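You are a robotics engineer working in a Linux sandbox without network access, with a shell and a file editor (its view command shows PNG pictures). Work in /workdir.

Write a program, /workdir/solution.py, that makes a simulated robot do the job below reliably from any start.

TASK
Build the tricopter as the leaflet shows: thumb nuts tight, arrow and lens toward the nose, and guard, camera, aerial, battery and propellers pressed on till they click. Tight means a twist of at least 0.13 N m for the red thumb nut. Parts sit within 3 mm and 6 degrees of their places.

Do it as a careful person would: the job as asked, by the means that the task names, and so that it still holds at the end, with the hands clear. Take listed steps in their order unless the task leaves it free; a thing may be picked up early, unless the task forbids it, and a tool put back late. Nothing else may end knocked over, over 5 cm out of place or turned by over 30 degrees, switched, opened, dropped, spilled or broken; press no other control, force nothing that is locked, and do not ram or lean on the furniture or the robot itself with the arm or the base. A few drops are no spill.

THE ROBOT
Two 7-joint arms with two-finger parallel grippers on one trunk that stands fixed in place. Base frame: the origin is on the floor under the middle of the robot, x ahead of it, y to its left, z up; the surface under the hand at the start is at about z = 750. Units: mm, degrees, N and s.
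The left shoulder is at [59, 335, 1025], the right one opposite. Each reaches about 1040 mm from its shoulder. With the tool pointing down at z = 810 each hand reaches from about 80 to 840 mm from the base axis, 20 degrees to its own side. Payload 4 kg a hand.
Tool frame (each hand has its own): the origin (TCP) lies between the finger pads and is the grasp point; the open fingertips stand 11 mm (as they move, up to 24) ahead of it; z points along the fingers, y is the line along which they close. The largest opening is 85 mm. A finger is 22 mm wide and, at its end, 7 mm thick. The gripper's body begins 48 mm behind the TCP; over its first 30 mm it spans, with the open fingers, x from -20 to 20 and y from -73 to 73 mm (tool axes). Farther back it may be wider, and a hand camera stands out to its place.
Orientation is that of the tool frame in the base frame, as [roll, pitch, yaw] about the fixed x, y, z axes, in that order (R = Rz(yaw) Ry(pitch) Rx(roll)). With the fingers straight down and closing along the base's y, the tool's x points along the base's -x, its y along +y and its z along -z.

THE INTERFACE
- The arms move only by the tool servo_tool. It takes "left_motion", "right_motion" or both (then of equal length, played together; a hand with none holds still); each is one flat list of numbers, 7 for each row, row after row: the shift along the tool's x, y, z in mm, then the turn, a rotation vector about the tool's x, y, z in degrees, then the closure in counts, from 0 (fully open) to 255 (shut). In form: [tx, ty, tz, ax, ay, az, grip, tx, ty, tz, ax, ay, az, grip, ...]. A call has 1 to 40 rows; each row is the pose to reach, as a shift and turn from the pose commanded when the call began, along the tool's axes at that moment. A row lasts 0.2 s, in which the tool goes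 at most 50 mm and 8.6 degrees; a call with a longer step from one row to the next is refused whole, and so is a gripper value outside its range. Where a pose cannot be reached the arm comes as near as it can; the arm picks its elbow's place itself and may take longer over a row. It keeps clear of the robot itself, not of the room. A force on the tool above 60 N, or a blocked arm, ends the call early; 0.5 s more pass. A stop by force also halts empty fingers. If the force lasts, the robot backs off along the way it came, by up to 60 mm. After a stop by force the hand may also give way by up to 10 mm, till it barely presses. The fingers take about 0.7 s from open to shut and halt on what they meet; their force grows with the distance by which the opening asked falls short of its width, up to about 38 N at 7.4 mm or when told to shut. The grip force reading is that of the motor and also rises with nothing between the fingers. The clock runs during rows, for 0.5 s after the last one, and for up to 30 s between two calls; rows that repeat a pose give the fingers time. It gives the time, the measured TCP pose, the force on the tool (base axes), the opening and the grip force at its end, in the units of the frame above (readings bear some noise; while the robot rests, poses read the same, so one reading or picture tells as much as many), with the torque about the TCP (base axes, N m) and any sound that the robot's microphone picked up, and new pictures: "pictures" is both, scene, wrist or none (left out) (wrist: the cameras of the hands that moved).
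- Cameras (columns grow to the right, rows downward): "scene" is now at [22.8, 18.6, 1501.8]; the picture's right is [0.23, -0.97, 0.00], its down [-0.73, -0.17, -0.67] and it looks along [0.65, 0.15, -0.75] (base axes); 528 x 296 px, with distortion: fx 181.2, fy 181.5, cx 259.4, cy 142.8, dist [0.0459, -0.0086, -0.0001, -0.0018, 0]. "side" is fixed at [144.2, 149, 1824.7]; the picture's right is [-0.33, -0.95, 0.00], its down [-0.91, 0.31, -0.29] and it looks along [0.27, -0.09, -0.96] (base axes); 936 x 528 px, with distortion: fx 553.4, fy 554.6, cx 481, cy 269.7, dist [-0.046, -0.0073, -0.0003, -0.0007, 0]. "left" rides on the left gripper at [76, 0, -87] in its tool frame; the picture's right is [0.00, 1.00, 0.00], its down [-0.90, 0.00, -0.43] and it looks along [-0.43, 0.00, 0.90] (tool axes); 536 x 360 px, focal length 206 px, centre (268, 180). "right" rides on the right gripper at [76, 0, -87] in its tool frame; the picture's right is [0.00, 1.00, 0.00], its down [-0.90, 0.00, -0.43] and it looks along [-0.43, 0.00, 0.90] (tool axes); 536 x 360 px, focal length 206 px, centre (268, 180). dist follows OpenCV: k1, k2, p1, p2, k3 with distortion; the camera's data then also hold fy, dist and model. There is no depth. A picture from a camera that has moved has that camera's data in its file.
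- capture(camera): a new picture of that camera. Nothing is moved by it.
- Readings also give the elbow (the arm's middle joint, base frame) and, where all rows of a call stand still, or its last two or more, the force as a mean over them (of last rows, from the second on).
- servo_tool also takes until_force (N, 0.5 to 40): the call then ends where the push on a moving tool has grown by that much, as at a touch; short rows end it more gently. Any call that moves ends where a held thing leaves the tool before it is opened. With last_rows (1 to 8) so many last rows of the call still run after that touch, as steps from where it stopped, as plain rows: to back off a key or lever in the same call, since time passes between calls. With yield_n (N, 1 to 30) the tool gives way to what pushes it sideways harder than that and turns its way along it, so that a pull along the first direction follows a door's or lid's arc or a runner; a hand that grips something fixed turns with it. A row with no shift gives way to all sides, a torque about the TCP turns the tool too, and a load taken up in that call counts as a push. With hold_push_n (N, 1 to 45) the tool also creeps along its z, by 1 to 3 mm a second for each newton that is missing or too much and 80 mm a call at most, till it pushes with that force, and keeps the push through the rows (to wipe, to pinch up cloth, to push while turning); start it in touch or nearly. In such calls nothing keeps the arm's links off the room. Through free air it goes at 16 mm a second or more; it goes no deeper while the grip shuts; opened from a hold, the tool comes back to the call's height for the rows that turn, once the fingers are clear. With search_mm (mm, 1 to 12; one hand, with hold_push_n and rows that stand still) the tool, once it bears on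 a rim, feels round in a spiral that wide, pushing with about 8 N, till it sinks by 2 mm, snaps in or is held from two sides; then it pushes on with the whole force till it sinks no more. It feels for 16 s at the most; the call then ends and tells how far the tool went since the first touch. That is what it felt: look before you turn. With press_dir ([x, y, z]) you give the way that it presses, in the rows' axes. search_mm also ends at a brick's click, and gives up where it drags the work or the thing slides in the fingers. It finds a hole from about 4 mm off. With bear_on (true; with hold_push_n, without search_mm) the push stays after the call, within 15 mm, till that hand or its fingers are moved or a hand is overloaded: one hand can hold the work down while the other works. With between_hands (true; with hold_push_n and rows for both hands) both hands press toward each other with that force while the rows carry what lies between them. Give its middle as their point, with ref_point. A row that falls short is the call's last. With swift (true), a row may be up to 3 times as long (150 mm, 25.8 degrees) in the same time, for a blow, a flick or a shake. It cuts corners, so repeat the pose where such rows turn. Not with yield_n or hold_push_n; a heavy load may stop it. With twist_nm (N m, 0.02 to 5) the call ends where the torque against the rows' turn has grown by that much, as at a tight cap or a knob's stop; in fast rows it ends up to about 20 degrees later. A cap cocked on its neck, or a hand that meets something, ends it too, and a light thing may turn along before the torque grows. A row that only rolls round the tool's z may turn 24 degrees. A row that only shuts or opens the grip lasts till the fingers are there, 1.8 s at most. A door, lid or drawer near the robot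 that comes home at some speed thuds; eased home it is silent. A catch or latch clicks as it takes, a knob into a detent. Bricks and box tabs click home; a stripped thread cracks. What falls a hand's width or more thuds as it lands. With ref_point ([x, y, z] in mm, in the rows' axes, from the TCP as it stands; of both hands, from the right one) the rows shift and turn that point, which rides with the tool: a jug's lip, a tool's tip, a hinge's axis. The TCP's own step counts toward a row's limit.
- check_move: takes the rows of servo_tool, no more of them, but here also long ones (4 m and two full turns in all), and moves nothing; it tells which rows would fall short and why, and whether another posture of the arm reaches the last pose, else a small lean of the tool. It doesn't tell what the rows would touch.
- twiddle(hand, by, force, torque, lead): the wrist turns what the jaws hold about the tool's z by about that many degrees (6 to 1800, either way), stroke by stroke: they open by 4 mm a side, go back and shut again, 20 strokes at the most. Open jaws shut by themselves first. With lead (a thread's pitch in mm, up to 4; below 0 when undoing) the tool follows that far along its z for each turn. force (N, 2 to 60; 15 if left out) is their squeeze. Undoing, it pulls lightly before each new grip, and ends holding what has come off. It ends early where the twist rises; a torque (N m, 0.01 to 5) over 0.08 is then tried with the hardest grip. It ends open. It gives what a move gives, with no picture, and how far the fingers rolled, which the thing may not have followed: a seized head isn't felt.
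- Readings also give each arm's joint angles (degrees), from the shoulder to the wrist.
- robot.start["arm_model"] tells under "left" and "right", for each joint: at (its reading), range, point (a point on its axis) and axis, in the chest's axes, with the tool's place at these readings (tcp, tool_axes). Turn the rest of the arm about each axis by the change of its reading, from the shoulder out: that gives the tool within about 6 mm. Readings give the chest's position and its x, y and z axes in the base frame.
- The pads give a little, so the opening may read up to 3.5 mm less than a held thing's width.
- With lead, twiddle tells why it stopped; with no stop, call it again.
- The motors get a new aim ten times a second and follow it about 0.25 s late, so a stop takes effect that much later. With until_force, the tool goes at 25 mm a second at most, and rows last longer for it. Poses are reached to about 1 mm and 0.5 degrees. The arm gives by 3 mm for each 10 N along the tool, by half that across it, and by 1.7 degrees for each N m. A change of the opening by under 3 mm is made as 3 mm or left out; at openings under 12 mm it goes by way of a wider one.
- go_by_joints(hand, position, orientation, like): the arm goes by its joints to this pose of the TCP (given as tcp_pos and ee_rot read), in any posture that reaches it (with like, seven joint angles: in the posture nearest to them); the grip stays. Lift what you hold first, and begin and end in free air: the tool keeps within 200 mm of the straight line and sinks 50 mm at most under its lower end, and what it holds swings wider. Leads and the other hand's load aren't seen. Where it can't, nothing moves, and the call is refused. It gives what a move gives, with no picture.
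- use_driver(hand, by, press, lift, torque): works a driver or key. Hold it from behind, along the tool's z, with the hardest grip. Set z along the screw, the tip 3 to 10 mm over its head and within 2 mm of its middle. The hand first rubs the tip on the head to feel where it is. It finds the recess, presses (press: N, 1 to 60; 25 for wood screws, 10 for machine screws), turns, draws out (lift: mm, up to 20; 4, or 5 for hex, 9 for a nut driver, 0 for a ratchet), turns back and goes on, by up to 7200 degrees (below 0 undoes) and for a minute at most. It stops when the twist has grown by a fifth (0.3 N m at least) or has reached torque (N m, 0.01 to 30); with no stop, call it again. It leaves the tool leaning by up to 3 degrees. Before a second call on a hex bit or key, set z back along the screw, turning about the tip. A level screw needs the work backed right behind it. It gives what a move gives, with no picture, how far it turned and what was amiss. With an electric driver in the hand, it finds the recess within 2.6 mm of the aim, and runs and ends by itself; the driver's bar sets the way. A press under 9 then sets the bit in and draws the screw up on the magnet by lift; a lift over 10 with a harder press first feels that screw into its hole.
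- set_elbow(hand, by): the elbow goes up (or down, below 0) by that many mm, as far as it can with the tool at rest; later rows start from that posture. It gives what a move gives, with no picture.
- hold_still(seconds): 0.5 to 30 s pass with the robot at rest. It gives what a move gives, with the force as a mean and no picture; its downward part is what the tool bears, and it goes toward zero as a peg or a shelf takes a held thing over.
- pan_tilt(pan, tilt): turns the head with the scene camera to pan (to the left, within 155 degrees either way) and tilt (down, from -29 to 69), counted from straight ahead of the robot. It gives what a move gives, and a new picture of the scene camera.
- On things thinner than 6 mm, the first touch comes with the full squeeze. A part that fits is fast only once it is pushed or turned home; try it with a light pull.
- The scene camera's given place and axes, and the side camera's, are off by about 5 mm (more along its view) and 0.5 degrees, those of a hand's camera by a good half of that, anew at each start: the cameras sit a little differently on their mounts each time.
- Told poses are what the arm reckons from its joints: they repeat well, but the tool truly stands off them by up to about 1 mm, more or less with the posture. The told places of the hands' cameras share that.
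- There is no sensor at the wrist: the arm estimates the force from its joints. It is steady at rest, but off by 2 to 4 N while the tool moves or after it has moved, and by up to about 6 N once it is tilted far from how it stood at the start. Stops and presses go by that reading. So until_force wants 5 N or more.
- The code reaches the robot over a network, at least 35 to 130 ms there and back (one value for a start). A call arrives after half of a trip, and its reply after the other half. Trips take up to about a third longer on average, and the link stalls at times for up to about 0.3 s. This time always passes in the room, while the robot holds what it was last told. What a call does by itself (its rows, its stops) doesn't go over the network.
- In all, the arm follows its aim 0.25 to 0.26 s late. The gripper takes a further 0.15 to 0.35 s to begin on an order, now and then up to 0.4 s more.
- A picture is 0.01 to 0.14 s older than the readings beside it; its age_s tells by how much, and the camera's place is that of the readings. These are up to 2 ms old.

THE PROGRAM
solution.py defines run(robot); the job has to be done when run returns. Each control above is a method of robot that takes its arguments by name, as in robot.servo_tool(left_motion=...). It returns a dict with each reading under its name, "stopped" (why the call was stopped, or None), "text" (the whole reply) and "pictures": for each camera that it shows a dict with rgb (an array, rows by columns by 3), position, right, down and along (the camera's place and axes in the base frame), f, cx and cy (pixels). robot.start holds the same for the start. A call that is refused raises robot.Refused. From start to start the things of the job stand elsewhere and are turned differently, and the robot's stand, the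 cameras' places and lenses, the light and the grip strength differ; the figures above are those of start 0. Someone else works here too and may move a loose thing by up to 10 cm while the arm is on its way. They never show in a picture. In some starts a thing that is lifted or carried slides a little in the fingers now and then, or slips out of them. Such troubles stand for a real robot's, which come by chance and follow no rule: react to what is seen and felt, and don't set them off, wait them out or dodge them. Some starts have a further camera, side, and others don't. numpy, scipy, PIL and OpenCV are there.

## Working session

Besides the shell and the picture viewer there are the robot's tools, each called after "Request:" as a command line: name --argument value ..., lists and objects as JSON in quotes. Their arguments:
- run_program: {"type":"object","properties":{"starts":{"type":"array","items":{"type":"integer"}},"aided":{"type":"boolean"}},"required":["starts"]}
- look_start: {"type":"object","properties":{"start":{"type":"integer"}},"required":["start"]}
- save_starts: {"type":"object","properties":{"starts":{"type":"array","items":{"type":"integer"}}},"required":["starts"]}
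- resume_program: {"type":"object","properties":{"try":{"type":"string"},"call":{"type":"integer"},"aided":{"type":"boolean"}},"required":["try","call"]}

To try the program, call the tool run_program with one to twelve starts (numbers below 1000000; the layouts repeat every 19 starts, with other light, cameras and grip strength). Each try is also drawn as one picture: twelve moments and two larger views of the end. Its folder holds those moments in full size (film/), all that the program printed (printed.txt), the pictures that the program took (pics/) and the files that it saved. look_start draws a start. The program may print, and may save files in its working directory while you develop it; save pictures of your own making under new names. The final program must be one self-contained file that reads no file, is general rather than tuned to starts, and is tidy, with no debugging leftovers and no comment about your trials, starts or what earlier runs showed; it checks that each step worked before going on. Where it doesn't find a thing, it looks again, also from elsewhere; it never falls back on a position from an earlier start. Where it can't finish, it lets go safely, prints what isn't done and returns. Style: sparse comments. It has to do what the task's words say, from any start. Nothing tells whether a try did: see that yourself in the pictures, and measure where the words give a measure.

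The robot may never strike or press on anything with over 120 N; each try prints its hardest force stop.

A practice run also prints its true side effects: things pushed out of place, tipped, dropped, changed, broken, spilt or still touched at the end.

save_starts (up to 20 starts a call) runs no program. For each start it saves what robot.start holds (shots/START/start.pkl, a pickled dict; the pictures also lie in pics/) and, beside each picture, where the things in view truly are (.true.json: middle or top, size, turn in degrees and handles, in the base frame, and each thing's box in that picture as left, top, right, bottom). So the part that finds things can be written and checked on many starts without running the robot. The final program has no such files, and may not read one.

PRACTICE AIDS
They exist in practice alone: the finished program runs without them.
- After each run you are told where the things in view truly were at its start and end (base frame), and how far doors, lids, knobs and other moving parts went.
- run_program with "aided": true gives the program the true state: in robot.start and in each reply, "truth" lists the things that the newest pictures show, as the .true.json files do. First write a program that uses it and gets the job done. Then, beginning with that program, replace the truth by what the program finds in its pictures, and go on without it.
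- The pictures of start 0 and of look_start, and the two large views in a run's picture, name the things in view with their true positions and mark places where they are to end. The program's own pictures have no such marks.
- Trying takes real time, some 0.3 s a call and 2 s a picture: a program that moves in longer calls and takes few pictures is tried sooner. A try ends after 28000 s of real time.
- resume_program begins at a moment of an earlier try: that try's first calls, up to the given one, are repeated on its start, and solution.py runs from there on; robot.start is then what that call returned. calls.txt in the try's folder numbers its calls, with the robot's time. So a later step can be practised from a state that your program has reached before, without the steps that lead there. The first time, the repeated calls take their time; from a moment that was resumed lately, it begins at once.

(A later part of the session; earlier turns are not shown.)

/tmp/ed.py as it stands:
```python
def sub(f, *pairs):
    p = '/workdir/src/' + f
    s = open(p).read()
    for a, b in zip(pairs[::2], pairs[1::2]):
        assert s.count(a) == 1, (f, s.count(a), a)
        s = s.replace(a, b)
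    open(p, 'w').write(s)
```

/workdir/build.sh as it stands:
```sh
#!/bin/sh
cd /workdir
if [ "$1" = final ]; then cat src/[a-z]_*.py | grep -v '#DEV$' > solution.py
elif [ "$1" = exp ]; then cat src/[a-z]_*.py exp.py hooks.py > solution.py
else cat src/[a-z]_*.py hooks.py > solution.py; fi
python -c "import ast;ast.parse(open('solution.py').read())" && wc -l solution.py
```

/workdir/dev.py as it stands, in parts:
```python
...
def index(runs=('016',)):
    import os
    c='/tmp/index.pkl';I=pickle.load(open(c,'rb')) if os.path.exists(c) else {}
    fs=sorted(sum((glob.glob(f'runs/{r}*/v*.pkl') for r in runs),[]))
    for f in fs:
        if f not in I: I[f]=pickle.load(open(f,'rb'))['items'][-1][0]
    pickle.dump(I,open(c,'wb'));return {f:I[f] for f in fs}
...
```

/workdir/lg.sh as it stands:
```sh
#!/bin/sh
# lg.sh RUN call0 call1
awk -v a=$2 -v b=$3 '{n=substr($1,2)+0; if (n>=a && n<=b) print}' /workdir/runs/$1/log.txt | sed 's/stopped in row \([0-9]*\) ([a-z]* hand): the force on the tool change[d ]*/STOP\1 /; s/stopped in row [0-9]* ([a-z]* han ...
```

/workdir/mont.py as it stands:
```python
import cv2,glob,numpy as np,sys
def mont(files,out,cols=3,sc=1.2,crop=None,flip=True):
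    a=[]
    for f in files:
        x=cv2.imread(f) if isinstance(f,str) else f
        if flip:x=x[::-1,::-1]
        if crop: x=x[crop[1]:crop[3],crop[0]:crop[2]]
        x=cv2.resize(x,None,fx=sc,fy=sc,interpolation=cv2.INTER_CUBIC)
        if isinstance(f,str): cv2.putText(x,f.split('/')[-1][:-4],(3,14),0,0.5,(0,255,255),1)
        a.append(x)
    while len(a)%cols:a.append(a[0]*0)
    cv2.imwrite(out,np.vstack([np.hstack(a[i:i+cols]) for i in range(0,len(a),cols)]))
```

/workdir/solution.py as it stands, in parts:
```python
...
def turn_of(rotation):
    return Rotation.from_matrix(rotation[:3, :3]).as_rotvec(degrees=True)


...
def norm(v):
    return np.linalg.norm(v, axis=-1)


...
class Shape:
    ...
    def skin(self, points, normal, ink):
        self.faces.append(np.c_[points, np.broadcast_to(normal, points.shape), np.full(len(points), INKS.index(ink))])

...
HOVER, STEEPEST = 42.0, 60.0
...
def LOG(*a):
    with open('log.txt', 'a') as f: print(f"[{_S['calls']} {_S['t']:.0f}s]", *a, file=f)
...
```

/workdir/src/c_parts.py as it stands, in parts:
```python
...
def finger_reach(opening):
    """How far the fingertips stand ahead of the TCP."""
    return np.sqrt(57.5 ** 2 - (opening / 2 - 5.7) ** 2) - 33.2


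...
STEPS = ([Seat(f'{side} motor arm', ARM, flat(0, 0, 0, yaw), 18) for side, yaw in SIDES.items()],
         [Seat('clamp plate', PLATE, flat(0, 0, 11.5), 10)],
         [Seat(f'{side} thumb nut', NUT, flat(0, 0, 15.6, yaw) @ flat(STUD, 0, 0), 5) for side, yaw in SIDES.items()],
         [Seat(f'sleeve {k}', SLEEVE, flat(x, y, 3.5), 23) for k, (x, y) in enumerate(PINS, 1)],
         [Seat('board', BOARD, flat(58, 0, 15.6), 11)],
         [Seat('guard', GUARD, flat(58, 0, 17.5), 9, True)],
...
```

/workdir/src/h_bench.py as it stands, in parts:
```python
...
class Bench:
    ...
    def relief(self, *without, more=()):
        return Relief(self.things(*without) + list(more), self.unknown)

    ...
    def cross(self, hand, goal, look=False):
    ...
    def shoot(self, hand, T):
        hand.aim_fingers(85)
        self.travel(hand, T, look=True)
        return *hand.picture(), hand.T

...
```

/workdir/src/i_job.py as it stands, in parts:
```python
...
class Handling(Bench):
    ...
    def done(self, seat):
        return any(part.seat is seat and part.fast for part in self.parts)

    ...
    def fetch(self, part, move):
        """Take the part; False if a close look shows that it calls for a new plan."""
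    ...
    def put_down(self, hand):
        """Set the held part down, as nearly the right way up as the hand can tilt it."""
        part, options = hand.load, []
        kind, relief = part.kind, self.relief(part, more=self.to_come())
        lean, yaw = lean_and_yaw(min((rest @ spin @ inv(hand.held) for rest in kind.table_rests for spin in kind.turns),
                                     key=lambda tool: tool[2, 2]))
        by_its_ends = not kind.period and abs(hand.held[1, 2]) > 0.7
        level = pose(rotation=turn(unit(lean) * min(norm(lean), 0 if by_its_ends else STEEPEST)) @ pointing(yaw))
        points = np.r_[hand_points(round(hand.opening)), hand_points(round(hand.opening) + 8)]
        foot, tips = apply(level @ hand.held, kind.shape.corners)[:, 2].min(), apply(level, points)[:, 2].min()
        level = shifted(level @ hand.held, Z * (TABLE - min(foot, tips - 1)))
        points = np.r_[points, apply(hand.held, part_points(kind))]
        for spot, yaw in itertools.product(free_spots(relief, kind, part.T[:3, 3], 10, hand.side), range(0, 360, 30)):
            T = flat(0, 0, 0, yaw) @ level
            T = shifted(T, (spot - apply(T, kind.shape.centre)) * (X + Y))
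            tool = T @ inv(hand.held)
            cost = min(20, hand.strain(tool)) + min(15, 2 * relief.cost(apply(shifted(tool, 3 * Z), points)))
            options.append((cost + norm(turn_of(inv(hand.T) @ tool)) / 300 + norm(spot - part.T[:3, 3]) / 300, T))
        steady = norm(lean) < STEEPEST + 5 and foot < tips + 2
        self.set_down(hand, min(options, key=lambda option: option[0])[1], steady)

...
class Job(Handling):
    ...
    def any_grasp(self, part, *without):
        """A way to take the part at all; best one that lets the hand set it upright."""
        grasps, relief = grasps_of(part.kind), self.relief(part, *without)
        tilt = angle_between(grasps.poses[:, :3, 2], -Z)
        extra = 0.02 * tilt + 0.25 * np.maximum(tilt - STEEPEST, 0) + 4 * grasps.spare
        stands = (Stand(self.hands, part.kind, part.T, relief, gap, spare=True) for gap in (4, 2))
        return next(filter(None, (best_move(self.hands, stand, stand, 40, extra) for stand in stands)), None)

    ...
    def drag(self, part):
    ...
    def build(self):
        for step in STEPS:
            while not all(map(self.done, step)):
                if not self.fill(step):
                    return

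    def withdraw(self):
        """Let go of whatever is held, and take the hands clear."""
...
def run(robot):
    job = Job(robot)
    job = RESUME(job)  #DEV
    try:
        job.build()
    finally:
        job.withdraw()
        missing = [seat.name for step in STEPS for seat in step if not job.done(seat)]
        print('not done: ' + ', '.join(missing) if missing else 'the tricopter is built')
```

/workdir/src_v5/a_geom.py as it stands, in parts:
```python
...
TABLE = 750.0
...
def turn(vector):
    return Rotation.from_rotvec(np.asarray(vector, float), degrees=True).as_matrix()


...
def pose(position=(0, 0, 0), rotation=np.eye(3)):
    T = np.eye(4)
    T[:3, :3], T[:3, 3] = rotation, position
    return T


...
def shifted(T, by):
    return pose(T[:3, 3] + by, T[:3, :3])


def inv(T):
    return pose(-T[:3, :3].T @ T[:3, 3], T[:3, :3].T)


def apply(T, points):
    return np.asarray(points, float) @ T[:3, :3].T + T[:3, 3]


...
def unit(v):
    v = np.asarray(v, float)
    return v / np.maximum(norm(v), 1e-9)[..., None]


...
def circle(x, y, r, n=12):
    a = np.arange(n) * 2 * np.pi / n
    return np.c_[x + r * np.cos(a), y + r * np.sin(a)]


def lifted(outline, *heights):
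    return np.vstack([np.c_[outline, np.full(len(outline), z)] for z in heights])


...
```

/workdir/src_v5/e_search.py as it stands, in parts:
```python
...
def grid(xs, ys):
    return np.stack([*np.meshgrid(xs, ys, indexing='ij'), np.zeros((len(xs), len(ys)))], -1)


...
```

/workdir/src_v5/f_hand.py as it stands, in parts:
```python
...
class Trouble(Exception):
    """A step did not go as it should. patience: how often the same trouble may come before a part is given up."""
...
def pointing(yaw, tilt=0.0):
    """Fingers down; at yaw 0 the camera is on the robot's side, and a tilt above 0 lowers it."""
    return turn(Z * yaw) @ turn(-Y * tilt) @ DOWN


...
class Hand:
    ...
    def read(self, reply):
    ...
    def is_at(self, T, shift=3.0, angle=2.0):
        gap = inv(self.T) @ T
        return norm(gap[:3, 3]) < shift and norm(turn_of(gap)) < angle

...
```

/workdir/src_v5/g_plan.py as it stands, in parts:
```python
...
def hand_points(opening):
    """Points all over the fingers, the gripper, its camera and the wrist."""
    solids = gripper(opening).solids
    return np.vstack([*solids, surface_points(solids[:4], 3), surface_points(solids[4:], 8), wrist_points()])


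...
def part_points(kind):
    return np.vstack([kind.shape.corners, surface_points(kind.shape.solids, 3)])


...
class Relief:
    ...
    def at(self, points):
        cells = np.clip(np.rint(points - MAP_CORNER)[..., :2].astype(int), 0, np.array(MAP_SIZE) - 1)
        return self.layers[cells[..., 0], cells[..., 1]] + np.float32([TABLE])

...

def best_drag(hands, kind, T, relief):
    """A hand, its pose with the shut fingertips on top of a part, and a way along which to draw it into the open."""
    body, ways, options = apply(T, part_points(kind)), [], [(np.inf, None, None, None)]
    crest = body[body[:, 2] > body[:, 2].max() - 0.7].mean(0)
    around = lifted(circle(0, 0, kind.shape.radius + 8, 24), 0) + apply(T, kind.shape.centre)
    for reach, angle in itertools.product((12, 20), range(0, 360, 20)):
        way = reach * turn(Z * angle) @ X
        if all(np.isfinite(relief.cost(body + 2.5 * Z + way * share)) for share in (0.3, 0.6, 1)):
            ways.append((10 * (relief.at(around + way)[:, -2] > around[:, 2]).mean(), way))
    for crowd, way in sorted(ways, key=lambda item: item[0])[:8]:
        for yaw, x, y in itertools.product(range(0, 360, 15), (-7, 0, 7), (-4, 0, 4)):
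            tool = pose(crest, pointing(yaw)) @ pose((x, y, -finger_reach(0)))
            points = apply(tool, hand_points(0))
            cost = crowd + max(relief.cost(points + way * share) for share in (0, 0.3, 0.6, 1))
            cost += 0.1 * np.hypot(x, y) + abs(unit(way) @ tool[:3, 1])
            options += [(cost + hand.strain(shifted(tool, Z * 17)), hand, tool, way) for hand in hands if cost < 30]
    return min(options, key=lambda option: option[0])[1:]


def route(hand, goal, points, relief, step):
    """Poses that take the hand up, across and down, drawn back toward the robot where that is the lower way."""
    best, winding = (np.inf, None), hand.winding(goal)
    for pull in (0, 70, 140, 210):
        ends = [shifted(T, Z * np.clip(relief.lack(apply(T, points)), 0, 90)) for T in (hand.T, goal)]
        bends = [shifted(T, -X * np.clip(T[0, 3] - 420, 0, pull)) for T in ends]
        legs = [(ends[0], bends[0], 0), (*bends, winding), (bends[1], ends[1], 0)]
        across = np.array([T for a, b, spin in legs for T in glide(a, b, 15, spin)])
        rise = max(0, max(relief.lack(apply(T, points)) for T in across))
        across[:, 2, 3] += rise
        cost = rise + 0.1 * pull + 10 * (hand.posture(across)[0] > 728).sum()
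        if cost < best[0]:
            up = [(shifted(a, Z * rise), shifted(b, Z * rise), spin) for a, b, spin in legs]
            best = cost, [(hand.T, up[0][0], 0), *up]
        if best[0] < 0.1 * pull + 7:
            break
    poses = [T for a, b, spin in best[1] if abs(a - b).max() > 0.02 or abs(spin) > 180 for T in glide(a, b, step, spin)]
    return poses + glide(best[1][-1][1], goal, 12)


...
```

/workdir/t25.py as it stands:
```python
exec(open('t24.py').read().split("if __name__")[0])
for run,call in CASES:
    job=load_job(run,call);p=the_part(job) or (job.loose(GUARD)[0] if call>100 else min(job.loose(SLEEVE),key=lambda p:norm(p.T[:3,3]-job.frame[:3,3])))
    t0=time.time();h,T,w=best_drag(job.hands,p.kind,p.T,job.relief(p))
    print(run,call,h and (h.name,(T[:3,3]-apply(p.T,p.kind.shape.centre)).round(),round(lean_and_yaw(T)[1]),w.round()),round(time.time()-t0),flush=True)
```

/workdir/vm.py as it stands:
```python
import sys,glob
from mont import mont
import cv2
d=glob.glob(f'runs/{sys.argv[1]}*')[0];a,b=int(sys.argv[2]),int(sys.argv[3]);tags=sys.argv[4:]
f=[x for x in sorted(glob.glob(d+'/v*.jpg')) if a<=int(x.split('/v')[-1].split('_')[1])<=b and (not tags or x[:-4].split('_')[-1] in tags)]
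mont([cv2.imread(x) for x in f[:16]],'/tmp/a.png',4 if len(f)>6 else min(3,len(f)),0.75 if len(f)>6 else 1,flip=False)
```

```bash
cd /workdir; ./lg.sh 024_start40 1 999 150 | grep -v stock | head -30; python vm.py 024_start40 405 440 examine; cat t24.py
```

```text
[409 1088s] resumed /workdir/runs/021_start40/state_1087.8_0_0.pkl 1087.8
[409 1088s] CHECKPOINT 11 real 63
[409 1088s] fetch aerial left cost 5.4 tip [-3.  0. 22.] at [632.89 -29.01 756.57]
[410 1097s] relocate aerial [0.93] 0.96 moved [-0.02 -0.44 -0.12] 6.8 z 756.46
[413 1102s]  shut: op 12.8 of 13.2 err [-0.06 -0.06  0.17] f [-1.6  1.  -0.2] 39.7
[413 1102s]  taken 0.94 0.84 47 [ 0.43  0.1   0.    0.01  0.   -0.04]
[414 1108s]  hold 0.96 47 [ 0.04  0.07 -0.    0.01  0.   -0.04] free 0.96 [-0.43  0.06  0.89  0.32 -0.27 -0.33] op 12.8
[416 1112s]  set down [-0.06 -0.24 -0.04] None [-0.7  0.8  3.4]
[418 1116s] relocate aerial [0.98] 0.98 moved [-0.5  -0.39 -0.08] 91.7 z 756.52
[418 1116s] CHECKPOINT 11 real 89
[418 1116s] TROUBLE Trouble no way to take the board
[433 1171s] CHECKPOINT 11 real 168
[438 1223s]   lying (0.61, array([627.,  37., 760.]), 0) fallen (0.74, array([627.,  37., 757.]), 7) truth []
[438 1223s] examine board 0.74 [ 0.04 -0.09 -0.19] 0 7 FALLEN
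[438 1223s] CHECKPOINT 11 real 227
[438 1223s] TROUBLE Trouble no way to take the board
[454 1306s] CHECKPOINT 11 real 347
[459 1358s]   lying (0.61, array([627.,  37., 760.]), 0) fallen (0.73, array([627.,  37., 757.]), 7) truth []
[459 1358s] examine board 0.73 [-0.12  0.07  0.07] 0 7 FALLEN
[459 1358s] CHECKPOINT 11 real 420
[459 1358s] TROUBLE Trouble no way to take the board
[475 1441s] CHECKPOINT 11 real 532
[480 1492s]   lying (0.61, array([627.,  36., 760.]), 0) fallen (0.73, array([627.,  37., 757.]), 7) truth []
[480 1492s] examine board 0.73 [ 0.05 -0.02 -0.07] 0 7 FALLEN
[480 1492s] CHECKPOINT 11 real 603
[480 1492s] TROUBLE Trouble no way to take the board
exec(open('dev.py').read())
CASES=(('020_start0',472),('020_start4',438),('020_start6',465),('020_start6',486),('020_start6',560),('020_start10',438),('020_start10',588),('020_start14',426),('020_start14',49))
def the_part(job):
    f=[p for p in job.loose() if p.fallen]
    return f[0] if f else None
if __name__=='__main__':
  ims=[]
  for run,call in CASES:
    job=load_job(run,call);p=the_part(job) or (job.loose(GUARD)[0] if call>100 else min(job.loose(SLEEVE),key=lambda p:norm(p.T[:3,3]-job.frame[:3,3])))
    c=apply(p.T,p.kind.shape.centre);print(run,call,p.kind.name,c.round(),round(lean_of(p.T)),p.fallen,'frame',job.frame[:2,3].round(),'least',job.source(p).least)
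    h=height_map(job.things(p));g=height_map([(p.kind.shape,p.T,0)])
    im=np.dstack([np.clip(h*8+(h>0)*40,0,255),np.clip(h*8+(h>0)*40,0,255),np.clip(g*8+(g>0)*120+h*8+(h>0)*40,0,255)]).astype(np.uint8)
    i,j=(c-MAP_CORNER)[:2].astype(int);ims.append(cv2.resize(im[i-70:i+70,j-70:j+70][::-1,::-1],None,fx=3,fy=3,interpolation=0))
  mont(ims,'/tmp/a.png',3,1,flip=False)
```

View /tmp/a.png

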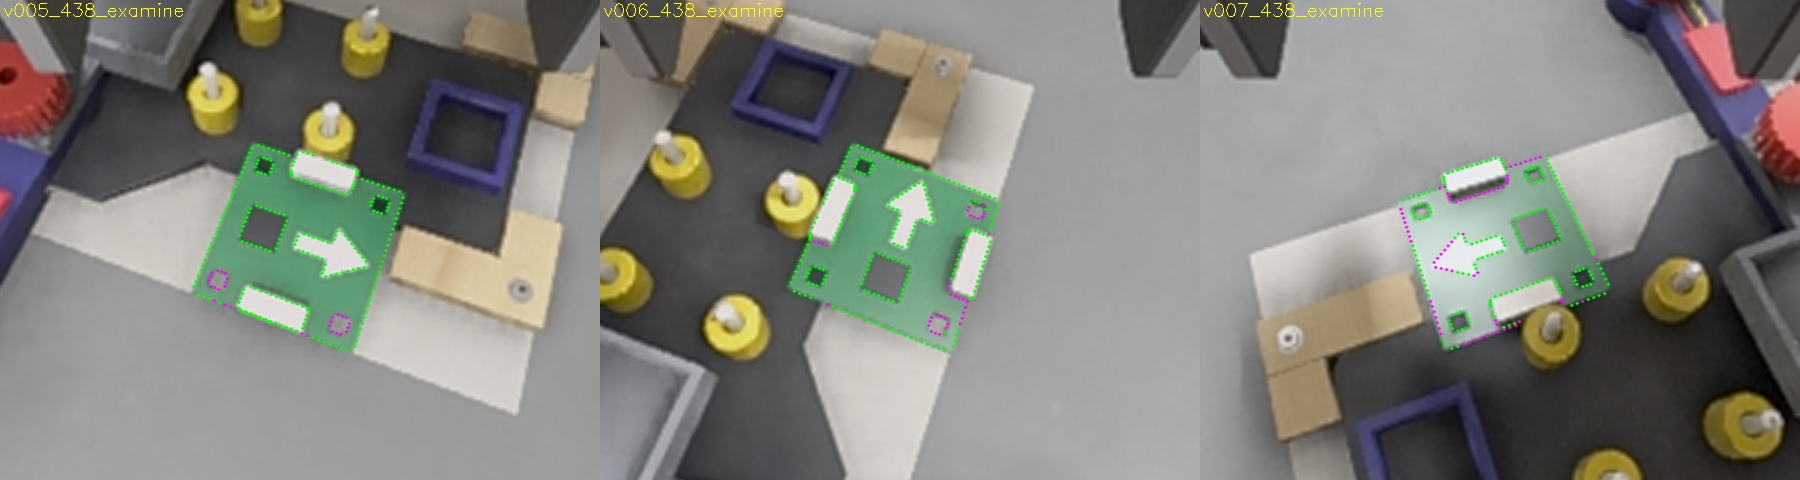

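```bash
cd /workdir; python - <<'E'
s=open('src/g_plan.py').read()
a=s.index('def best_drag(');b=s.index('def route(')
s=s[:a]+'''def best_drag(hands, kind, T, relief):
    """A hand, its pose with the shut fingertips on top of a part, and a way along which to draw it into the open."""
    body, centre = apply(T, part_points(kind)), apply(T, kind.shape.centre)
    raised = body + Z * (2.5 + max(0, TABLE - body[:, 2].min()))
    around, steps = lifted(circle(0, 0, kind.shape.radius + 8, 24), 0) + centre, np.linspace(-0.8, 0.8, 7)
    ways, options = [], [(np.inf, None, None, None)]
    for reach, angle in itertools.product((12, 20), range(0, 360, 20)):
        way = reach * turn(Z * angle) @ X
        if all(np.isfinite(relief.cost(raised + way * share)) for share in (0.3, 0.6, 1)):
            ways.append((10 * (relief.at(around + way)[:, -2] > around[:, 2]).mean(), way))
    for yaw, spot in itertools.product(range(0, 360, 20), grid(steps, steps).reshape(-1, 3) * kind.shape.radius):
        tool = pose(centre + spot, pointing(yaw))
        under = body[(abs(apply(inv(tool), body)[:, :2]) < (12, 8.5)).all(1)]
        if len(under) < 10:
            continue
        touch = under[under[:, 2] > under[:, 2].max() - 0.7].mean(0)
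        tool[2, 3] = touch[2] + finger_reach(0)
        points, (x, y, _) = apply(tool, hand_points(0)), apply(inv(tool), touch)
        if abs(x) > 8.5 or abs(y) > 5.5 or not np.isfinite(relief.cost(points)):
            continue
        strain, hand = min(((hand.strain(shifted(tool, Z * 17)), hand) for hand in hands), key=lambda item: item[0])
        for crowd, way in sorted(ways, key=lambda item: item[0])[:6]:
            cost = crowd + strain + max(relief.cost(points + way * share) for share in (0, 0.3, 0.6, 1))
            cost += 0.1 * (np.hypot(x, y) + abs(np.cross(unit(way), touch - centre)[2])) + abs(unit(way) @ tool[:3, 1])
            options.append((cost, hand, tool, way))
    return min(options, key=lambda option: option[0])[1:]


'''+s[b:]
open('src/g_plan.py','w').write(s)
E
sed -i "s/^CASES=(/CASES=(('024_start40',438),('021_start40',401),/" t24.py; python t25.py
```

```text
024_start40 438 ('left', array([  0., -16.,  26.]), 100, array([  3., -20.,   0.])) 3
021_start40 401 ('left', array([ 8., -8., 21.]), 180, array([12.,  0.,  0.])) 2
020_start0 472 ('right', array([ 0.,  2., 30.]), -120, array([-10., -17.,   0.])) 8
020_start4 438 ('left', array([-2.,  7., 30.]), 100, array([-3., 20.,  0.])) 3
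020_start6 465 ('left', array([-7.,  2., 30.]), 160, array([-19.,   7.,   0.])) 1
020_start6 486 ('left', array([-7.,  2., 30.]), 160, array([-19.,   7.,   0.])) 1
020_start6 560 ('right', array([ 0.,  0., 34.]), 180, array([-20.,   0.,   0.])) 5
020_start10 438 ('right', array([ 0.,  4., 31.]), -120, array([10., 17.,  0.])) 2
020_start10 588 ('right', array([ 0.,  0., 32.]), 140, array([-15.,  13.,   0.])) 9
020_start14 426 ('right', array([ 7.,  4., 30.]), -100, array([ 3., 20.,  0.])) 1
020_start14 49 ('left', array([-7., -7., 30.]), 160, array([-10., -17.,   0.])) 1
```

```bash
cd /workdir; ./build.sh; echo "OPT=dict(until=12,dump=1,call=409);OPT['from']='021_start40'" > devopts.py
```

```text
2235 solution.py
```

Request:
resume_program --try "021_start40" --call 409

```text
start 40: the program ran to its end; ended at 1284 s after 42 calls; force stops 0; side effects: none; picture: runs/025_start40/film.png
truly, at the start (base frame, mm): motor arm middle [547.0, 185.0, 768.0], turned 173.0 degrees; motor arm middle [486.0, 314.0, 768.0], turned -73.0 degrees; motor arm middle [413.0, 198.0, 768.0], turned -18.0 degrees; clamp plate middle [607.0, 363.0, 756.0], turned 180.0 degrees; damper sleeve middle [457.0, 8.0, 756.0], turned 167.0 degrees; damper sleeve middle [711.0, -124.0, 756.0], turned 140.0 degrees; damper sleeve middle [602.0, 268.0, 756.0], turned -66.0 degrees; damper sleeve middle [719.0, -195.0, 756.0], turned 25.0 degrees; flight board middle [651.0, -85.0, 764.0], turned -110.0 degrees; red thumb nut middle [418.0, 319.0, 757.0], turned -101.0 degrees; red thumb nut middle [681.0, 260.0, 757.0], turned -113.0 degrees; red thumb nut middle [694.0, 357.0, 757.0], turned 141.0 degrees; board guard middle [649.0, -207.0, 760.0], turned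 176.0 degrees; small camera middle [808.0, -249.0, 760.0], turned 123.0 degrees; flight battery middle [564.0, -129.0, 759.0], turned -79.0 degrees; stub aerial middle [636.0, -11.0, 756.0], turned 82.0 degrees
truly, at the end (base frame, mm): motor arm middle [551.0, 145.0, 768.0], turned 90.0 degrees; motor arm middle [553.0, 15.0, 768.0], turned -88.0 degrees; motor arm middle [486.0, 80.0, 768.0], turned 180.0 degrees; clamp plate middle [544.0, 80.0, 768.0], turned -90.0 degrees; damper sleeve middle [625.0, 64.0, 760.0], turned -177.0 degrees; damper sleeve middle [625.0, 96.0, 760.0], turned -97.0 degrees; flight board middle [609.0, 80.0, 770.0], turned -90.0 degrees; red thumb nut middle [551.0, 117.0, 773.0], turned 173.0 degrees; red thumb nut middle [514.0, 80.0, 773.0], turned 171.0 degrees; red thumb nut middle [551.0, 43.0, 773.0], turned 61.0 degrees; board guard middle [649.0, -207.0, 760.0], turned 176.0 degrees; small camera middle [808.0, -249.0, 760.0], turned 123.0 degrees; flight battery middle [564.0, -129.0, 759.0], turned -79.0 degrees; green propeller middle [455.0, -85.0, 757.0], turned 155.0 degrees; green propeller middle [393.0, -6.0, 757.0], turned -150.0 degrees; green propeller middle [517.0, -270.0, 757.0], turned -84.0 degrees
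the board was drawn into the open
the board was drawn into the open
not done: guard, aerial, camera, battery, left propeller, right propeller, tail propeller
```

```bash
cd /workdir; ./lg.sh 025_start40 1 999 150 | grep -v stock | head -50
```

```text
[409 1088s] resumed /workdir/runs/021_start40/state_1087.8_0_0.pkl 1087.8
[409 1088s] CHECKPOINT 11 real 3
[409 1088s] fetch aerial left cost 5.4 tip [-3.  0. 22.] at [632.89 -29.01 756.57]
[410 1097s] relocate aerial [0.94] 0.96 moved [-0.05 -0.38 -0.12] 7.2 z 756.46
[413 1102s]  shut: op 12.8 of 13.2 err [0.42 0.08 0.37] f [-1.5  1.4  0.1] 39.7
[413 1102s]  taken 0.95 0.86 47 [ 0.41  0.17  0.01  0.01  0.   -0.04]
[414 1109s]  hold 0.95 47 [ 0.06  0.17  0.03  0.01 -0.   -0.03] free 0.97 [-1.59  0.12  3.39  0.05 -0.24 -0.05] op 12.8
[416 1114s]  set down [-0.24  0.06  0.37] None [ 0.7 -0.4  4.2]
[418 1117s] relocate aerial [0.64, 0.65, 0.55] 0.78 moved [-0.43  1.35  0.18] 0.3 z 750.18
[418 1117s] CHECKPOINT 11 real 38
[420 1128s] drag board left [  3.47 -19.7    0.  ] touch [ 0.29 -0.46 -0.5 ] [-1.5  1.7  5.3]
[422 1132s]  dragged [  4.19 -18.56  -0.8 ] [-2.9  3.4  8.7] None
[423 1134s] TROUBLE Lost the board was drawn into the open
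[427 1150s]   lying (0.76, array([629.,  24., 754.]), 0) fallen (0.76, array([629.,  24., 754.]), 1) truth []
[427 1150s] examine board 0.76 [-1.73  6.05 -2.81] 2 0 
[427 1150s] CHECKPOINT 11 real 109
[431 1196s] drag board right [-10.   -17.32   0.  ] touch [-0.27  1.01  0.1 ] [-1.8  1.3  6.6]
[433 1200s]  dragged [ -8.87 -14.99   0.1 ] [0.3 1.2 7.2] None
[434 1202s] TROUBLE Lost the board was drawn into the open
[439 1224s]   lying (0.73, array([621.,   9., 754.]), 0) fallen (0.73, array([621.,   9., 754.]), 0) truth []
[439 1224s] examine board 0.73 [ 2.19  2.78 -0.09] 0 0 
[439 1224s] CHECKPOINT 11 real 202
[439 1224s] fetch board left cost 1.9 tip [0. 0. 3.] at [620.97   9.24 749.9 ]
[440 1256s] relocate board [0.81] 0.83 moved [0.14 0.04 0.2 ] -0.0 z 750.1
[443 1262s]  shut: op 42.0 of 42 err [ 0.22 -0.1   0.57] f [-0.2  1.   0.3] 39.0
[443 1262s]  taken 0.88 0.86 224 [-0.31 -0.12 -0.04  0.02 -0.01 -0.1 ]
[444 1266s]  hold 0.86 224 [-0.05 -0.03 -0.08 -0.01  0.03  0.07] free 0.86 [ 0.05 -0.04 -0.25 -0.01  0.22  0.13] op 42.0
[444 1266s]  frame 0.87 307 [ 0.85 -0.77  0.09  0.02 -0.02 -0.05] [0.19 0.12 0.23 0.11]
[444 1266s]  off [ 0.56 -1.45  0.53] [-0.26 -0.04 -0.08]
[445 1268s]  hold 0.83 224 [-0.02  0.   -0.02 -0.    0.04  0.  ] free 0.83 [ 0.08  0.   -0.16 -0.02  0.25 -0.  ] op 42.0
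[445 1268s]  frame 0.88 312 [ 0.13 -0.1   0.02  0.01 -0.03  0.01] [0.19 0.12 0.24 0.1 ]
[445 1268s]  off [ 0.68 -0.44 -0.26] [ 0.25  0.07 -0.07]
[447 1274s]  insert board err [ 0.38 -0.16  0.03] [-0.1  1.1  4.5]  
[447 1274s]  done board err [ 0.38 -0.16  0.03] clicked False tight False
[449 1277s]  seated 0.88 0.99 219 [ 0.35 -0.01  1.24 -0.13  0.25  0.02] [0.37 0.11 0.7 ]
[449 1277s] CHECKPOINT 12 real 256
```

```bash
cd /workdir; ls runs | tail -4; ls STOP 2>/dev/null; echo "OPT=dict(until=99,dump=0,limit=7000)" > devopts.py; ./build.sh; sed -n '/def work_loose/,/def put_aside/p' src/i_job.py
```

```text
022_start45
023_start40
024_start40
025_start40
2235 solution.py
    def work_loose(self, part):
        """Bring a part that no one move puts right into the open, or first take away what hems it in."""
        near = [other for other in self.loose() if other is not part and other.kind is not BLOCK
                and other.kind.shape.distance(other.T, apply(part.T, part_points(part.kind))).min() < 30]
        move, taken = self.any_grasp(part), part
        for other in [] if move else sorted(near, key=lambda other: not self.any_grasp(part, other)):
            if not move:
                move, taken = self.any_grasp(other), other
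        if not move:
            self.drag(part)
        elif self.fetch(taken, move):
            self.put_down(move.hand)

    def drag(self, part):
        hand, tool, way = best_drag(self.hands, part.kind, part.T, self.relief(part))
        if not hand:
            raise Trouble(f'no way to take the {part.kind.name}')
        hand.aim_fingers(0)
        self.travel(hand, shifted(tool, Z * 17))
        hand.go(shifted(tool, Z * -4), 2, until_force=7)
        LOG('drag', part.kind.name, hand.name, way, 'touch', hand.T[:3, 3] - tool[:3, 3], hand.force)  #DEV
        hand.rise(-2, 2)
        hand.go(shifted(hand.T, way), 3, until_force=15)
        LOG(' dragged', hand.T[:3, 3] - tool[:3, 3], hand.force, hand.stopped)  #DEV
        hand.rise(HOVER, 8)
        part.T = shifted(part.T, way)
        raise Lost(f'the {part.kind.name} was drawn into the open', part)

    def put_aside(self, part):
```

```bash
cd /workdir; grep -nv '#DEV$' src/*.py | awk -F: '{l=$0; sub(/^[^:]*:[^:]*:/,"",l); if (length(l)>120) print $1":"$2": "l}'; cat src/b_shape.py; python -m pyflakes --version 2>&1 | head -1
```

```text
src/c_parts.py:191:         s.skin(np.array([9 * normal + a * np.cross(normal, Z) + z * Z for a in (-4, 4) for z in (7, 14)]), normal, 'dark')
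src/f_hand.py:97:             strain += 4 * ((norm(T[..., :3, 3] - miss[:3, 3]) < 70) & (norm(T[..., :3, :3] - miss[:3, :3]).max(-1) < 0.5))
src/h_bench.py:96:         return {hand: [self.shoot(hand, pose((x, y * hand.side, 923), pointing(yaw * hand.side))) for x, y, yaw in places]
src/i_job.py:199:             options.append((cost + 0.5 * hand.is_at(hand.parking, 20, 10) + norm(turn_of(inv(hand.T) @ T)) / 400, hand, T))


# ---------------------------------------------------------------- shapes

HUES = {'red': (358, 14), 'orange': (20, 11), 'brass': (40, 14), 'yellow': (53, 12), 'lime': (106, 22),
        'green': (143, 22), 'blue': (220, 16), 'navy': (243, 24)}
INKS = list(HUES) + ['dark', 'light', 'any', 'table']


class Shape:
    """A part as convex solids, with sample points on its edges and its coloured faces."""

    def __init__(self, pitch=1.5):
        self.pitch, self.solids, self.rims, self.faces = pitch, [], [], []

    def count(self, length):
        return max(2, int(round(length / self.pitch)))

    def rim(self, points, along, face1, face2, out, ink, radius=0.0, crease=False):
        columns = [np.broadcast_to(c, points.shape) for c in (points, along, face1, face2, out)]
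        self.rims.append(np.c_[np.hstack(columns), np.tile([INKS.index(ink), radius, crease], (len(points), 1))])

    def line(self, a, b, face1, face2, out, ink, radius=0.0, crease=False, inset=0.6):
        a, b = np.asarray(a, float), np.asarray(b, float)
        along, n = unit(b - a), self.count(norm(b - a))
        inset = min(inset, norm(b - a) / 4)
        points = np.linspace(a + along * inset, b - along * inset, 2 * n + 1)[1::2]
        self.rim(points, along, face1, face2, out, ink, radius, crease)

    def face(self, outline, z, ink, holes=()):
        low, high = outline.min(0), outline.max(0)
        step = max(1.5, np.sqrt(np.prod(high - low) / 40))
        axes = [np.linspace(a, b, 2 * self.count((b - a) * self.pitch / step) + 1)[1::2] for a, b in zip(low, high)]
        depth = lambda poly, p: cv2.pointPolygonTest(np.float32(poly), p, True)
        points = [p for p in itertools.product(*axes)
                  if depth(outline, p) > 0.7 and all(depth(h, p) < -0.7 for h in holes)]
        if points:
            self.skin(lifted(np.array(points), z), Z, ink)

    def skin(self, points, normal, ink):
        self.faces.append(np.c_[points, np.broadcast_to(normal, points.shape), np.full(len(points), INKS.index(ink))])

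    def sleeve(self, r, heights, ink):
        points = lifted(circle(0, 0, r), *heights)
        self.skin(points, unit(points * [1, 1, 0]), ink)

    def wall(self, a, b, z0, z1, ink, crease=False):
        n = unit(np.cross(np.r_[b, 0] - np.r_[a, 0], Z))
        self.line([*a, z1], [*b, z1], Z, n, n + Z, ink, crease=crease)
        self.line([*a, z0], [*b, z0], -Z, n, n - Z, ink)
        return n

    def prism(self, outline, z0, z1, ink=None, crease=False, solid=True):
        if solid:
            self.solids.append(lifted(outline, z0, z1))
        if ink:
            normals = [self.wall(a, b, z0, z1, ink, crease) for a, b in zip(outline, np.roll(outline, -1, 0))]
            for p, n1, n2 in zip(outline, normals, np.roll(normals, 1, 0)):
                if z1 - z0 > 4:
                    self.line([*p, z0], [*p, z1], n1, n2, n1 + n2, ink)

    def mark(self, outline, z, ink):
        for a, b in zip(outline, np.roll(outline, -1, 0)):
            self.line([*a, z], [*b, z], Z, Z, unit(np.cross(np.r_[b - a, 0], Z)), ink)

    def ring(self, x, y, r, z, ink, facing=0, crease=False):
        points = lifted(circle(x, y, r, max(10, self.count(2 * np.pi * r))), z)
        radial = unit(points - [x, y, z])
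        faces = (Z * facing, radial) if facing else (Z, Z)
        self.rim(points, np.cross(Z, radial), *faces, radial + Z * facing, ink, crease=crease)

    def rod(self, x, y, r, z0, z1, ink=None, ends=(-1, 1), crease=False):
        self.solids.append(lifted(circle(x, y, r), z0, z1))
        if ink:
            for end in ends:
                self.ring(x, y, r, z1 if end > 0 else z0, ink, end, crease and end > 0)
            for side in (-r, r):
                self.line([x, y, z0], [x, y, z1], 0 * Z, 0 * Z, 0 * Z, ink, side)

    def add(self, other, T):
        R = T[:3, :3]
        self.solids += [apply(T, s) for s in other.solids]
        for e in other.rims:
            self.rims.append(np.c_[apply(T, e[:, :3]), (e[:, 3:15].reshape(-1, 4, 3) @ R.T).reshape(-1, 12), e[:, 15:]])
        self.faces += [np.c_[apply(T, s[:, :3]), s[:, 3:6] @ R.T, s[:, 6]] for s in other.faces]

    def done(self):
        self.edges = np.vstack(self.rims or [np.zeros((0, 18))])
        self.paint = np.vstack(self.faces or [np.zeros((0, 7))])
        self.corners = np.vstack(self.solids or [self.edges[:, :3]])
        self.centre = (self.corners.min(0) + self.corners.max(0)) / 2
        self.radius = norm(self.corners - self.centre).max()
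        planes = [hull_planes(s) for s in self.solids]
        self.first = np.cumsum([0] + [len(p) for p in planes])[:-1]
        self.planes = np.vstack(planes or [np.zeros((0, 4))])
        return self

    def hides(self, T, points, eye, margin):
        """Which points are hidden from the eye by this shape at T, grown by margin."""
        hidden = np.zeros(len(points), bool)
        back = inv(T)
        p, e = apply(back, points), apply(back, eye)
        ray = e - p
        share = np.clip(((self.centre - p) * ray).sum(1) / (ray * ray).sum(1), 0, 1)
        near = norm(p + ray * share[:, None] - self.centre) < self.radius + max(margin, 0)
        if near.any() and len(self.planes):
            height = p[near] @ self.planes[:, :3].T + self.planes[:, 3] - margin
            slope = ray[near] @ self.planes[:, :3].T
            t = -height / np.where(abs(slope) < 1e-9, 1e-9, slope)
            enter = np.maximum.reduceat(np.where(slope <= -1e-9, t, 0.0), self.first, axis=1)
            leave = np.minimum.reduceat(np.where(slope > -1e-9, t, 1.0), self.first, axis=1)
            hidden[near] = (np.maximum(enter, 0) < np.minimum(leave, 1)).any(1)
        return hidden

    def distance(self, T, points):
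        """A lower bound of each point's distance from the shape at T."""
        height = apply(inv(T), points) @ self.planes[:, :3].T + self.planes[:, 3]
        return np.maximum.reduceat(height, self.first, axis=1).min(1)
python3.13: No module named pyflakes
```

```bash
cd /workdir; cat > /tmp/e.py <<'E'
from ed import sub
sub('c_parts.py',
"""        s.skin(np.array([9 * normal + a * np.cross(normal, Z) + z * Z for a in (-4, 4) for z in (7, 14)]), normal, 'dark')
""","""        points = [9 * normal + a * np.cross(normal, Z) + z * Z for a in (-4, 4) for z in (7, 14)]
        s.skin(np.array(points), normal, 'dark')
""")
sub('f_hand.py',
"""            strain += 4 * ((norm(T[..., :3, 3] - miss[:3, 3]) < 70) & (norm(T[..., :3, :3] - miss[:3, :3]).max(-1) < 0.5))
""","""            gap = (T - miss)[..., :3, :]
            strain += 4 * ((norm(gap[..., 3]) < 70) & (norm(gap[..., :3]).max(-1) < 0.5))
""")
sub('h_bench.py',
"""        return {hand: [self.shoot(hand, pose((x, y * hand.side, 923), pointing(yaw * hand.side))) for x, y, yaw in places]
                for hand in self.hands}
""","""        return {hand: [self.shoot(hand, pose((x, y * hand.side, 923), pointing(yaw * hand.side)))
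                       for x, y, yaw in places] for hand in self.hands}
""")
sub('i_job.py',
"""            options.append((cost + 0.5 * hand.is_at(hand.parking, 20, 10) + norm(turn_of(inv(hand.T) @ T)) / 400, hand, T))
""","""            cost += 0.5 * hand.is_at(hand.parking, 20, 10) + norm(turn_of(inv(hand.T) @ T)) / 400
            options.append((cost, hand, T))
""",
"""        steady = norm(lean) < STEEPEST + 5 and foot < tips + 2
""","""        if not options:
            raise Trouble(f'no room to put the {kind.name} down')
        steady = norm(lean) < STEEPEST + 5 and foot < tips + 2
""",
"""        move, taken = self.any_grasp(part), part
        for other in [] if move else sorted(near, key=lambda other: not self.any_grasp(part, other)):
            if not move:
                move, taken = self.any_grasp(other), other
        if not move:
            self.drag(part)
        elif self.fetch(taken, move):
            self.put_down(move.hand)
""","""        for taken in [part] + sorted(near, key=lambda other: not self.any_grasp(part, other)):
            move = self.any_grasp(taken)
            if move:
                if self.fetch(taken, move):
                    self.put_down(move.hand)
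                return
        self.drag(part)
""",
"""        job.build()
    finally:
        job.withdraw()
        missing = [seat.name for step in STEPS for seat in step if not job.done(seat)]
        print('not done: ' + ', '.join(missing) if missing else 'the tricopter is built')""",
"""        job.build()
    except Exception as error:
        LOG(traceback.format_exc())  #DEV
        print(f'cannot go on: {error!r}')
    except SystemExit: pass  #DEV
    job.withdraw()
    missing = [seat.name for step in STEPS for seat in step if not job.done(seat)]
    print('not done: ' + ', '.join(missing) if missing else 'the tricopter is built')
""")
E
PYTHONPATH=/workdir python /tmp/e.py; ./build.sh final; tail -22 solution.py; awk 'length>120' solution.py | wc -l; grep -n "LOG\|SHOW\|SAY\|CHECKPOINT\|RESUME\|open(" solution.py; ls start0/pics
```

```text
2118 solution.py
        """Let go of whatever is held, and take the hands clear."""
        for _ in range(3):
            with contextlib.suppress(Trouble):
                self.free_hands()
        for hand in self.hands:
            with contextlib.suppress(Trouble):
                if hand.load:
                    hand.rise(TABLE - hand.T[2, 3], 4, until_force=7)
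                    self.let_go(hand, hand.opening + 8)
                self.park(hand)


def run(robot):
    job = Job(robot)
    try:
        job.build()
    except Exception as error:
        print(f'cannot go on: {error!r}')
    job.withdraw()
    missing = [seat.name for step in STEPS for seat in step if not job.done(seat)]
    print('not done: ' + ', '.join(missing) if missing else 'the tricopter is built')

0
000_left.json
000_left.png
000_right.json
000_right.png
000_scene.json
000_scene.png
000_side.json
000_side.png
```

Request:
run_program --starts '[48,49]'

```text
start 48: the program ran to its end; ended at 1288 s after 506 calls; force stops 0; side effects: none; picture: runs/026_start48/film.png
truly, at the start (base frame, mm): motor arm middle [358.0, 211.0, 768.0], turned 35.0 degrees; motor arm middle [344.0, 20.0, 768.0], turned 100.0 degrees; motor arm middle [503.0, 184.0, 768.0], turned -149.0 degrees; clamp plate middle [646.0, 278.0, 756.0], turned 177.0 degrees; damper sleeve middle [341.0, -227.0, 756.0], turned -4.0 degrees; damper sleeve middle [384.0, -175.0, 756.0], turned 90.0 degrees; damper sleeve middle [329.0, -151.0, 756.0], turned 103.0 degrees; damper sleeve middle [659.0, 103.0, 756.0], turned -135.0 degrees; flight board middle [622.0, -162.0, 764.0], turned -116.0 degrees; red thumb nut middle [458.0, 282.0, 757.0], turned 67.0 degrees; red thumb nut middle [700.0, 104.0, 757.0], turned 6.0 degrees; red thumb nut middle [367.0, -100.0, 757.0], turned -12.0 degrees; board guard middle [674.0, 23.0, 760.0], turned -106.0 degrees; small camera middle [477.0, -259.0, 760.0], turned 72.0 degrees; flight battery middle [451.0, -164.0, 759.0], turned 151.0 degrees; stub aerial middle [506.0, -152.0, 756.0], turned 85.0 degrees
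truly, at the end (base frame, mm): motor arm middle [502.0, -85.0, 768.0], turned -89.0 degrees; motor arm middle [436.0, -20.0, 769.0], turned -180.0 degrees; motor arm middle [501.0, 45.0, 768.0], turned 91.0 degrees; clamp plate middle [493.0, -20.0, 768.0], turned -89.0 degrees; damper sleeve middle [544.0, -4.0, 760.0], turned -17.0 degrees; damper sleeve middle [544.0, -36.0, 760.0], turned 45.0 degrees; damper sleeve middle [576.0, -36.0, 760.0], turned 87.0 degrees; damper sleeve middle [575.0, -4.0, 760.0], turned -154.0 degrees; flight board middle [560.0, -19.0, 770.0], turned -90.0 degrees; red thumb nut middle [501.0, 17.0, 773.0], turned -15.0 degrees; red thumb nut middle [464.0, -20.0, 773.0], turned -88.0 degrees; red thumb nut middle [502.0, -57.0, 773.0], turned -49.0 degrees; board guard middle [559.0, -20.0, 779.0], turned -90.0 degrees; small camera middle [614.0, -19.0, 765.0], turned -90.0 degrees; flight battery middle [504.0, -20.0, 775.0], turned 91.0 degrees; stub aerial middle [466.0, -52.0, 773.0], turned -16.0 degrees
the tricopter is built

start 49: the program ran to its end; ended at 1411 s after 550 calls; force stops 0; side effects: none; picture: runs/026_start49/film.png
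truly, at the start (base frame, mm): motor arm middle [380.0, 244.0, 768.0], turned 83.0 degrees; motor arm middle [464.0, 227.0, 768.0], turned 82.0 degrees; motor arm middle [522.0, 345.0, 768.0], turned 96.0 degrees; clamp plate middle [651.0, 372.0, 756.0], turned 56.0 degrees; damper sleeve middle [657.0, -153.0, 756.0], turned -52.0 degrees; damper sleeve middle [566.0, -43.0, 756.0], turned 10.0 degrees; damper sleeve middle [751.0, -239.0, 756.0], turned 19.0 degrees; damper sleeve middle [598.0, -46.0, 756.0], turned 154.0 degrees; flight board middle [764.0, -105.0, 764.0], turned -81.0 degrees; red thumb nut middle [421.0, 340.0, 757.0], turned 79.0 degrees; red thumb nut middle [734.0, 45.0, 757.0], turned 19.0 degrees; red thumb nut middle [605.0, 162.0, 757.0], turned 108.0 degrees; board guard middle [535.0, -240.0, 760.0], turned 104.0 degrees; small camera middle [705.0, -227.0, 760.0], turned -54.0 degrees; flight battery middle [663.0, -74.0, 759.0], turned 0.0 degrees; stub aerial middle [686.0, -8.0, 756.0], turned 151.0 degrees
truly, at the end (base frame, mm): motor arm middle [551.0, 16.0, 768.0], turned -89.0 degrees; motor arm middle [485.0, 80.0, 769.0], turned -179.0 degrees; motor arm middle [550.0, 146.0, 768.0], turned 90.0 degrees; clamp plate middle [542.0, 81.0, 768.0], turned -90.0 degrees; damper sleeve middle [593.0, 65.0, 760.0], turned -65.0 degrees; damper sleeve middle [624.0, 65.0, 760.0], turned 8.0 degrees; damper sleeve middle [592.0, 97.0, 760.0], turned 21.0 degrees; damper sleeve middle [625.0, 97.0, 760.0], turned 157.0 degrees; flight board middle [609.0, 81.0, 770.0], turned -90.0 degrees; red thumb nut middle [550.0, 44.0, 773.0], turned 1.0 degrees; red thumb nut middle [550.0, 118.0, 773.0], turned -38.0 degrees; red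 thumb nut middle [513.0, 81.0, 773.0], turned 25.0 degrees; board guard middle [608.0, 81.0, 779.0], turned -180.0 degrees; small camera middle [663.0, 81.0, 765.0], turned -90.0 degrees; flight battery middle [553.0, 81.0, 775.0], turned -89.0 degrees; stub aerial middle [514.0, 49.0, 773.0], turned 44.0 degrees
the clamp plate slipped
the tricopter is built
```

View /workdir/runs/026_start49/film.png

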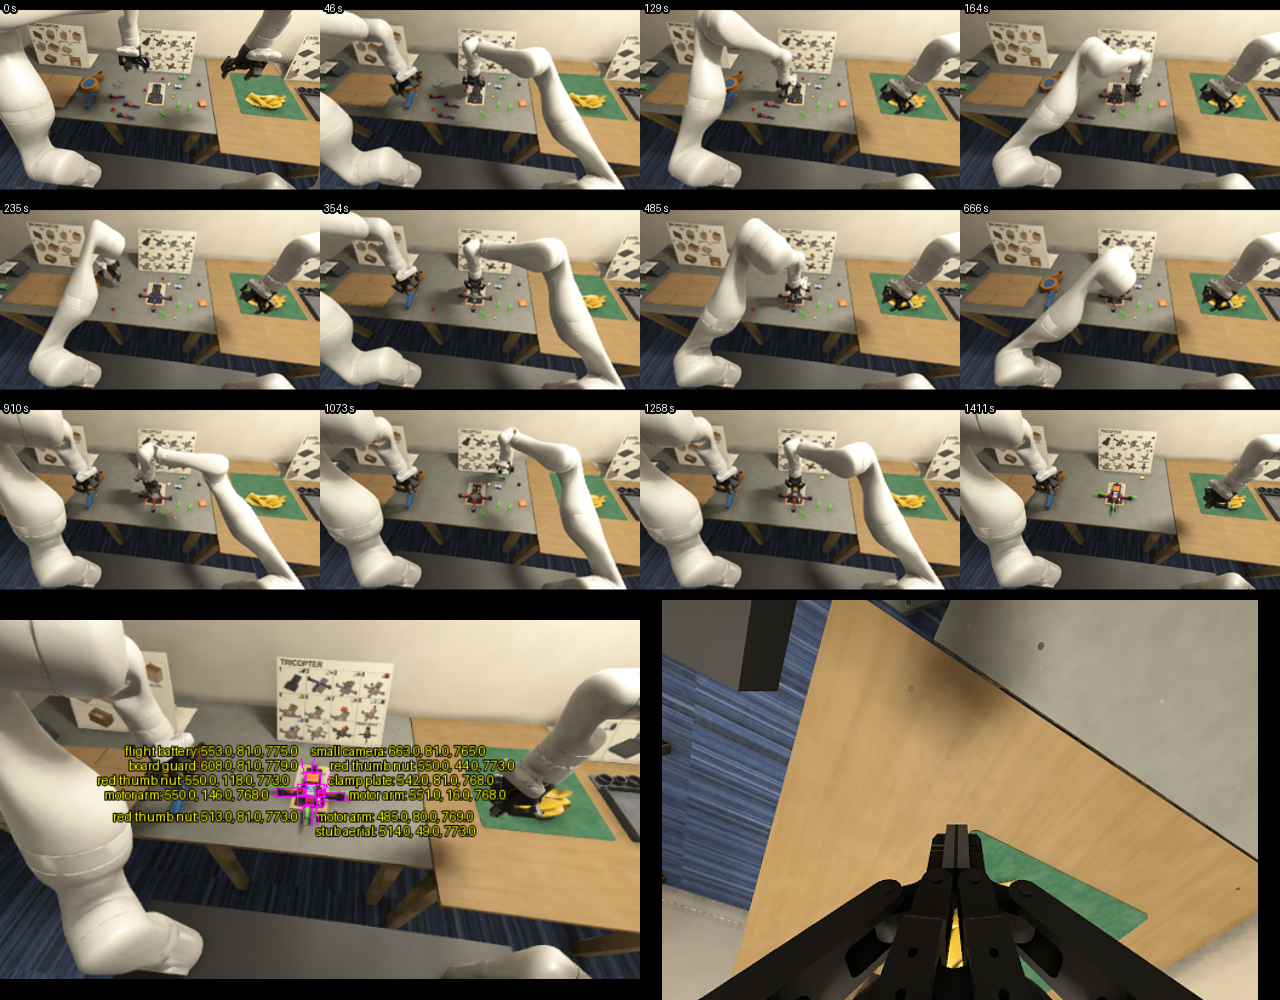

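```bash
cd /workdir; cp solution.py final_v1.py; ls runs/026_start49 runs/026_start49/film; cat runs/026_start49/printed.txt; tail -5 runs/026_start49/calls.txt
```

```text
runs/026_start49:
calls.txt
film
film.png
pics
printed.txt
solution.py

runs/026_start49/film:
00_0s.png
01_46s.png
02_129s.png
03_164s.png
04_235s.png
05_354s.png
06_485s.png
07_666s.png
08_910s.png
09_1073s.png
10_1258s.png
11_1411s.png
the clamp plate slipped
the tricopter is built
546 1402.8 s servo_tool
547 1404.2 s servo_tool
548 1406.5 s servo_tool
549 1409.3 s servo_tool
550 1411.0 s servo_tool
```

```bash
cd /workdir; ./build.sh; cat devopts.py; cat > summ.sh <<'E'
#!/bin/sh
# summ.sh PREFIX : troubles, slides and unusual events of each run
for d in /workdir/runs/$1*; do echo "== $(basename $d) $(tail -1 $d/printed.txt | cut -c1-80)"; grep -h "TROUBLE\|SLID\|Traceback\|drag \|Error" $d/log.txt | cut -c1-110 | tr '\n' ';' | sed 's/ [0-9]*s\]/]/g; s/TROUBLE //g'; echo; done
E
chmod +x summ.sh
```

```text
2243 solution.py
OPT=dict(until=99,dump=0,limit=7000)
```

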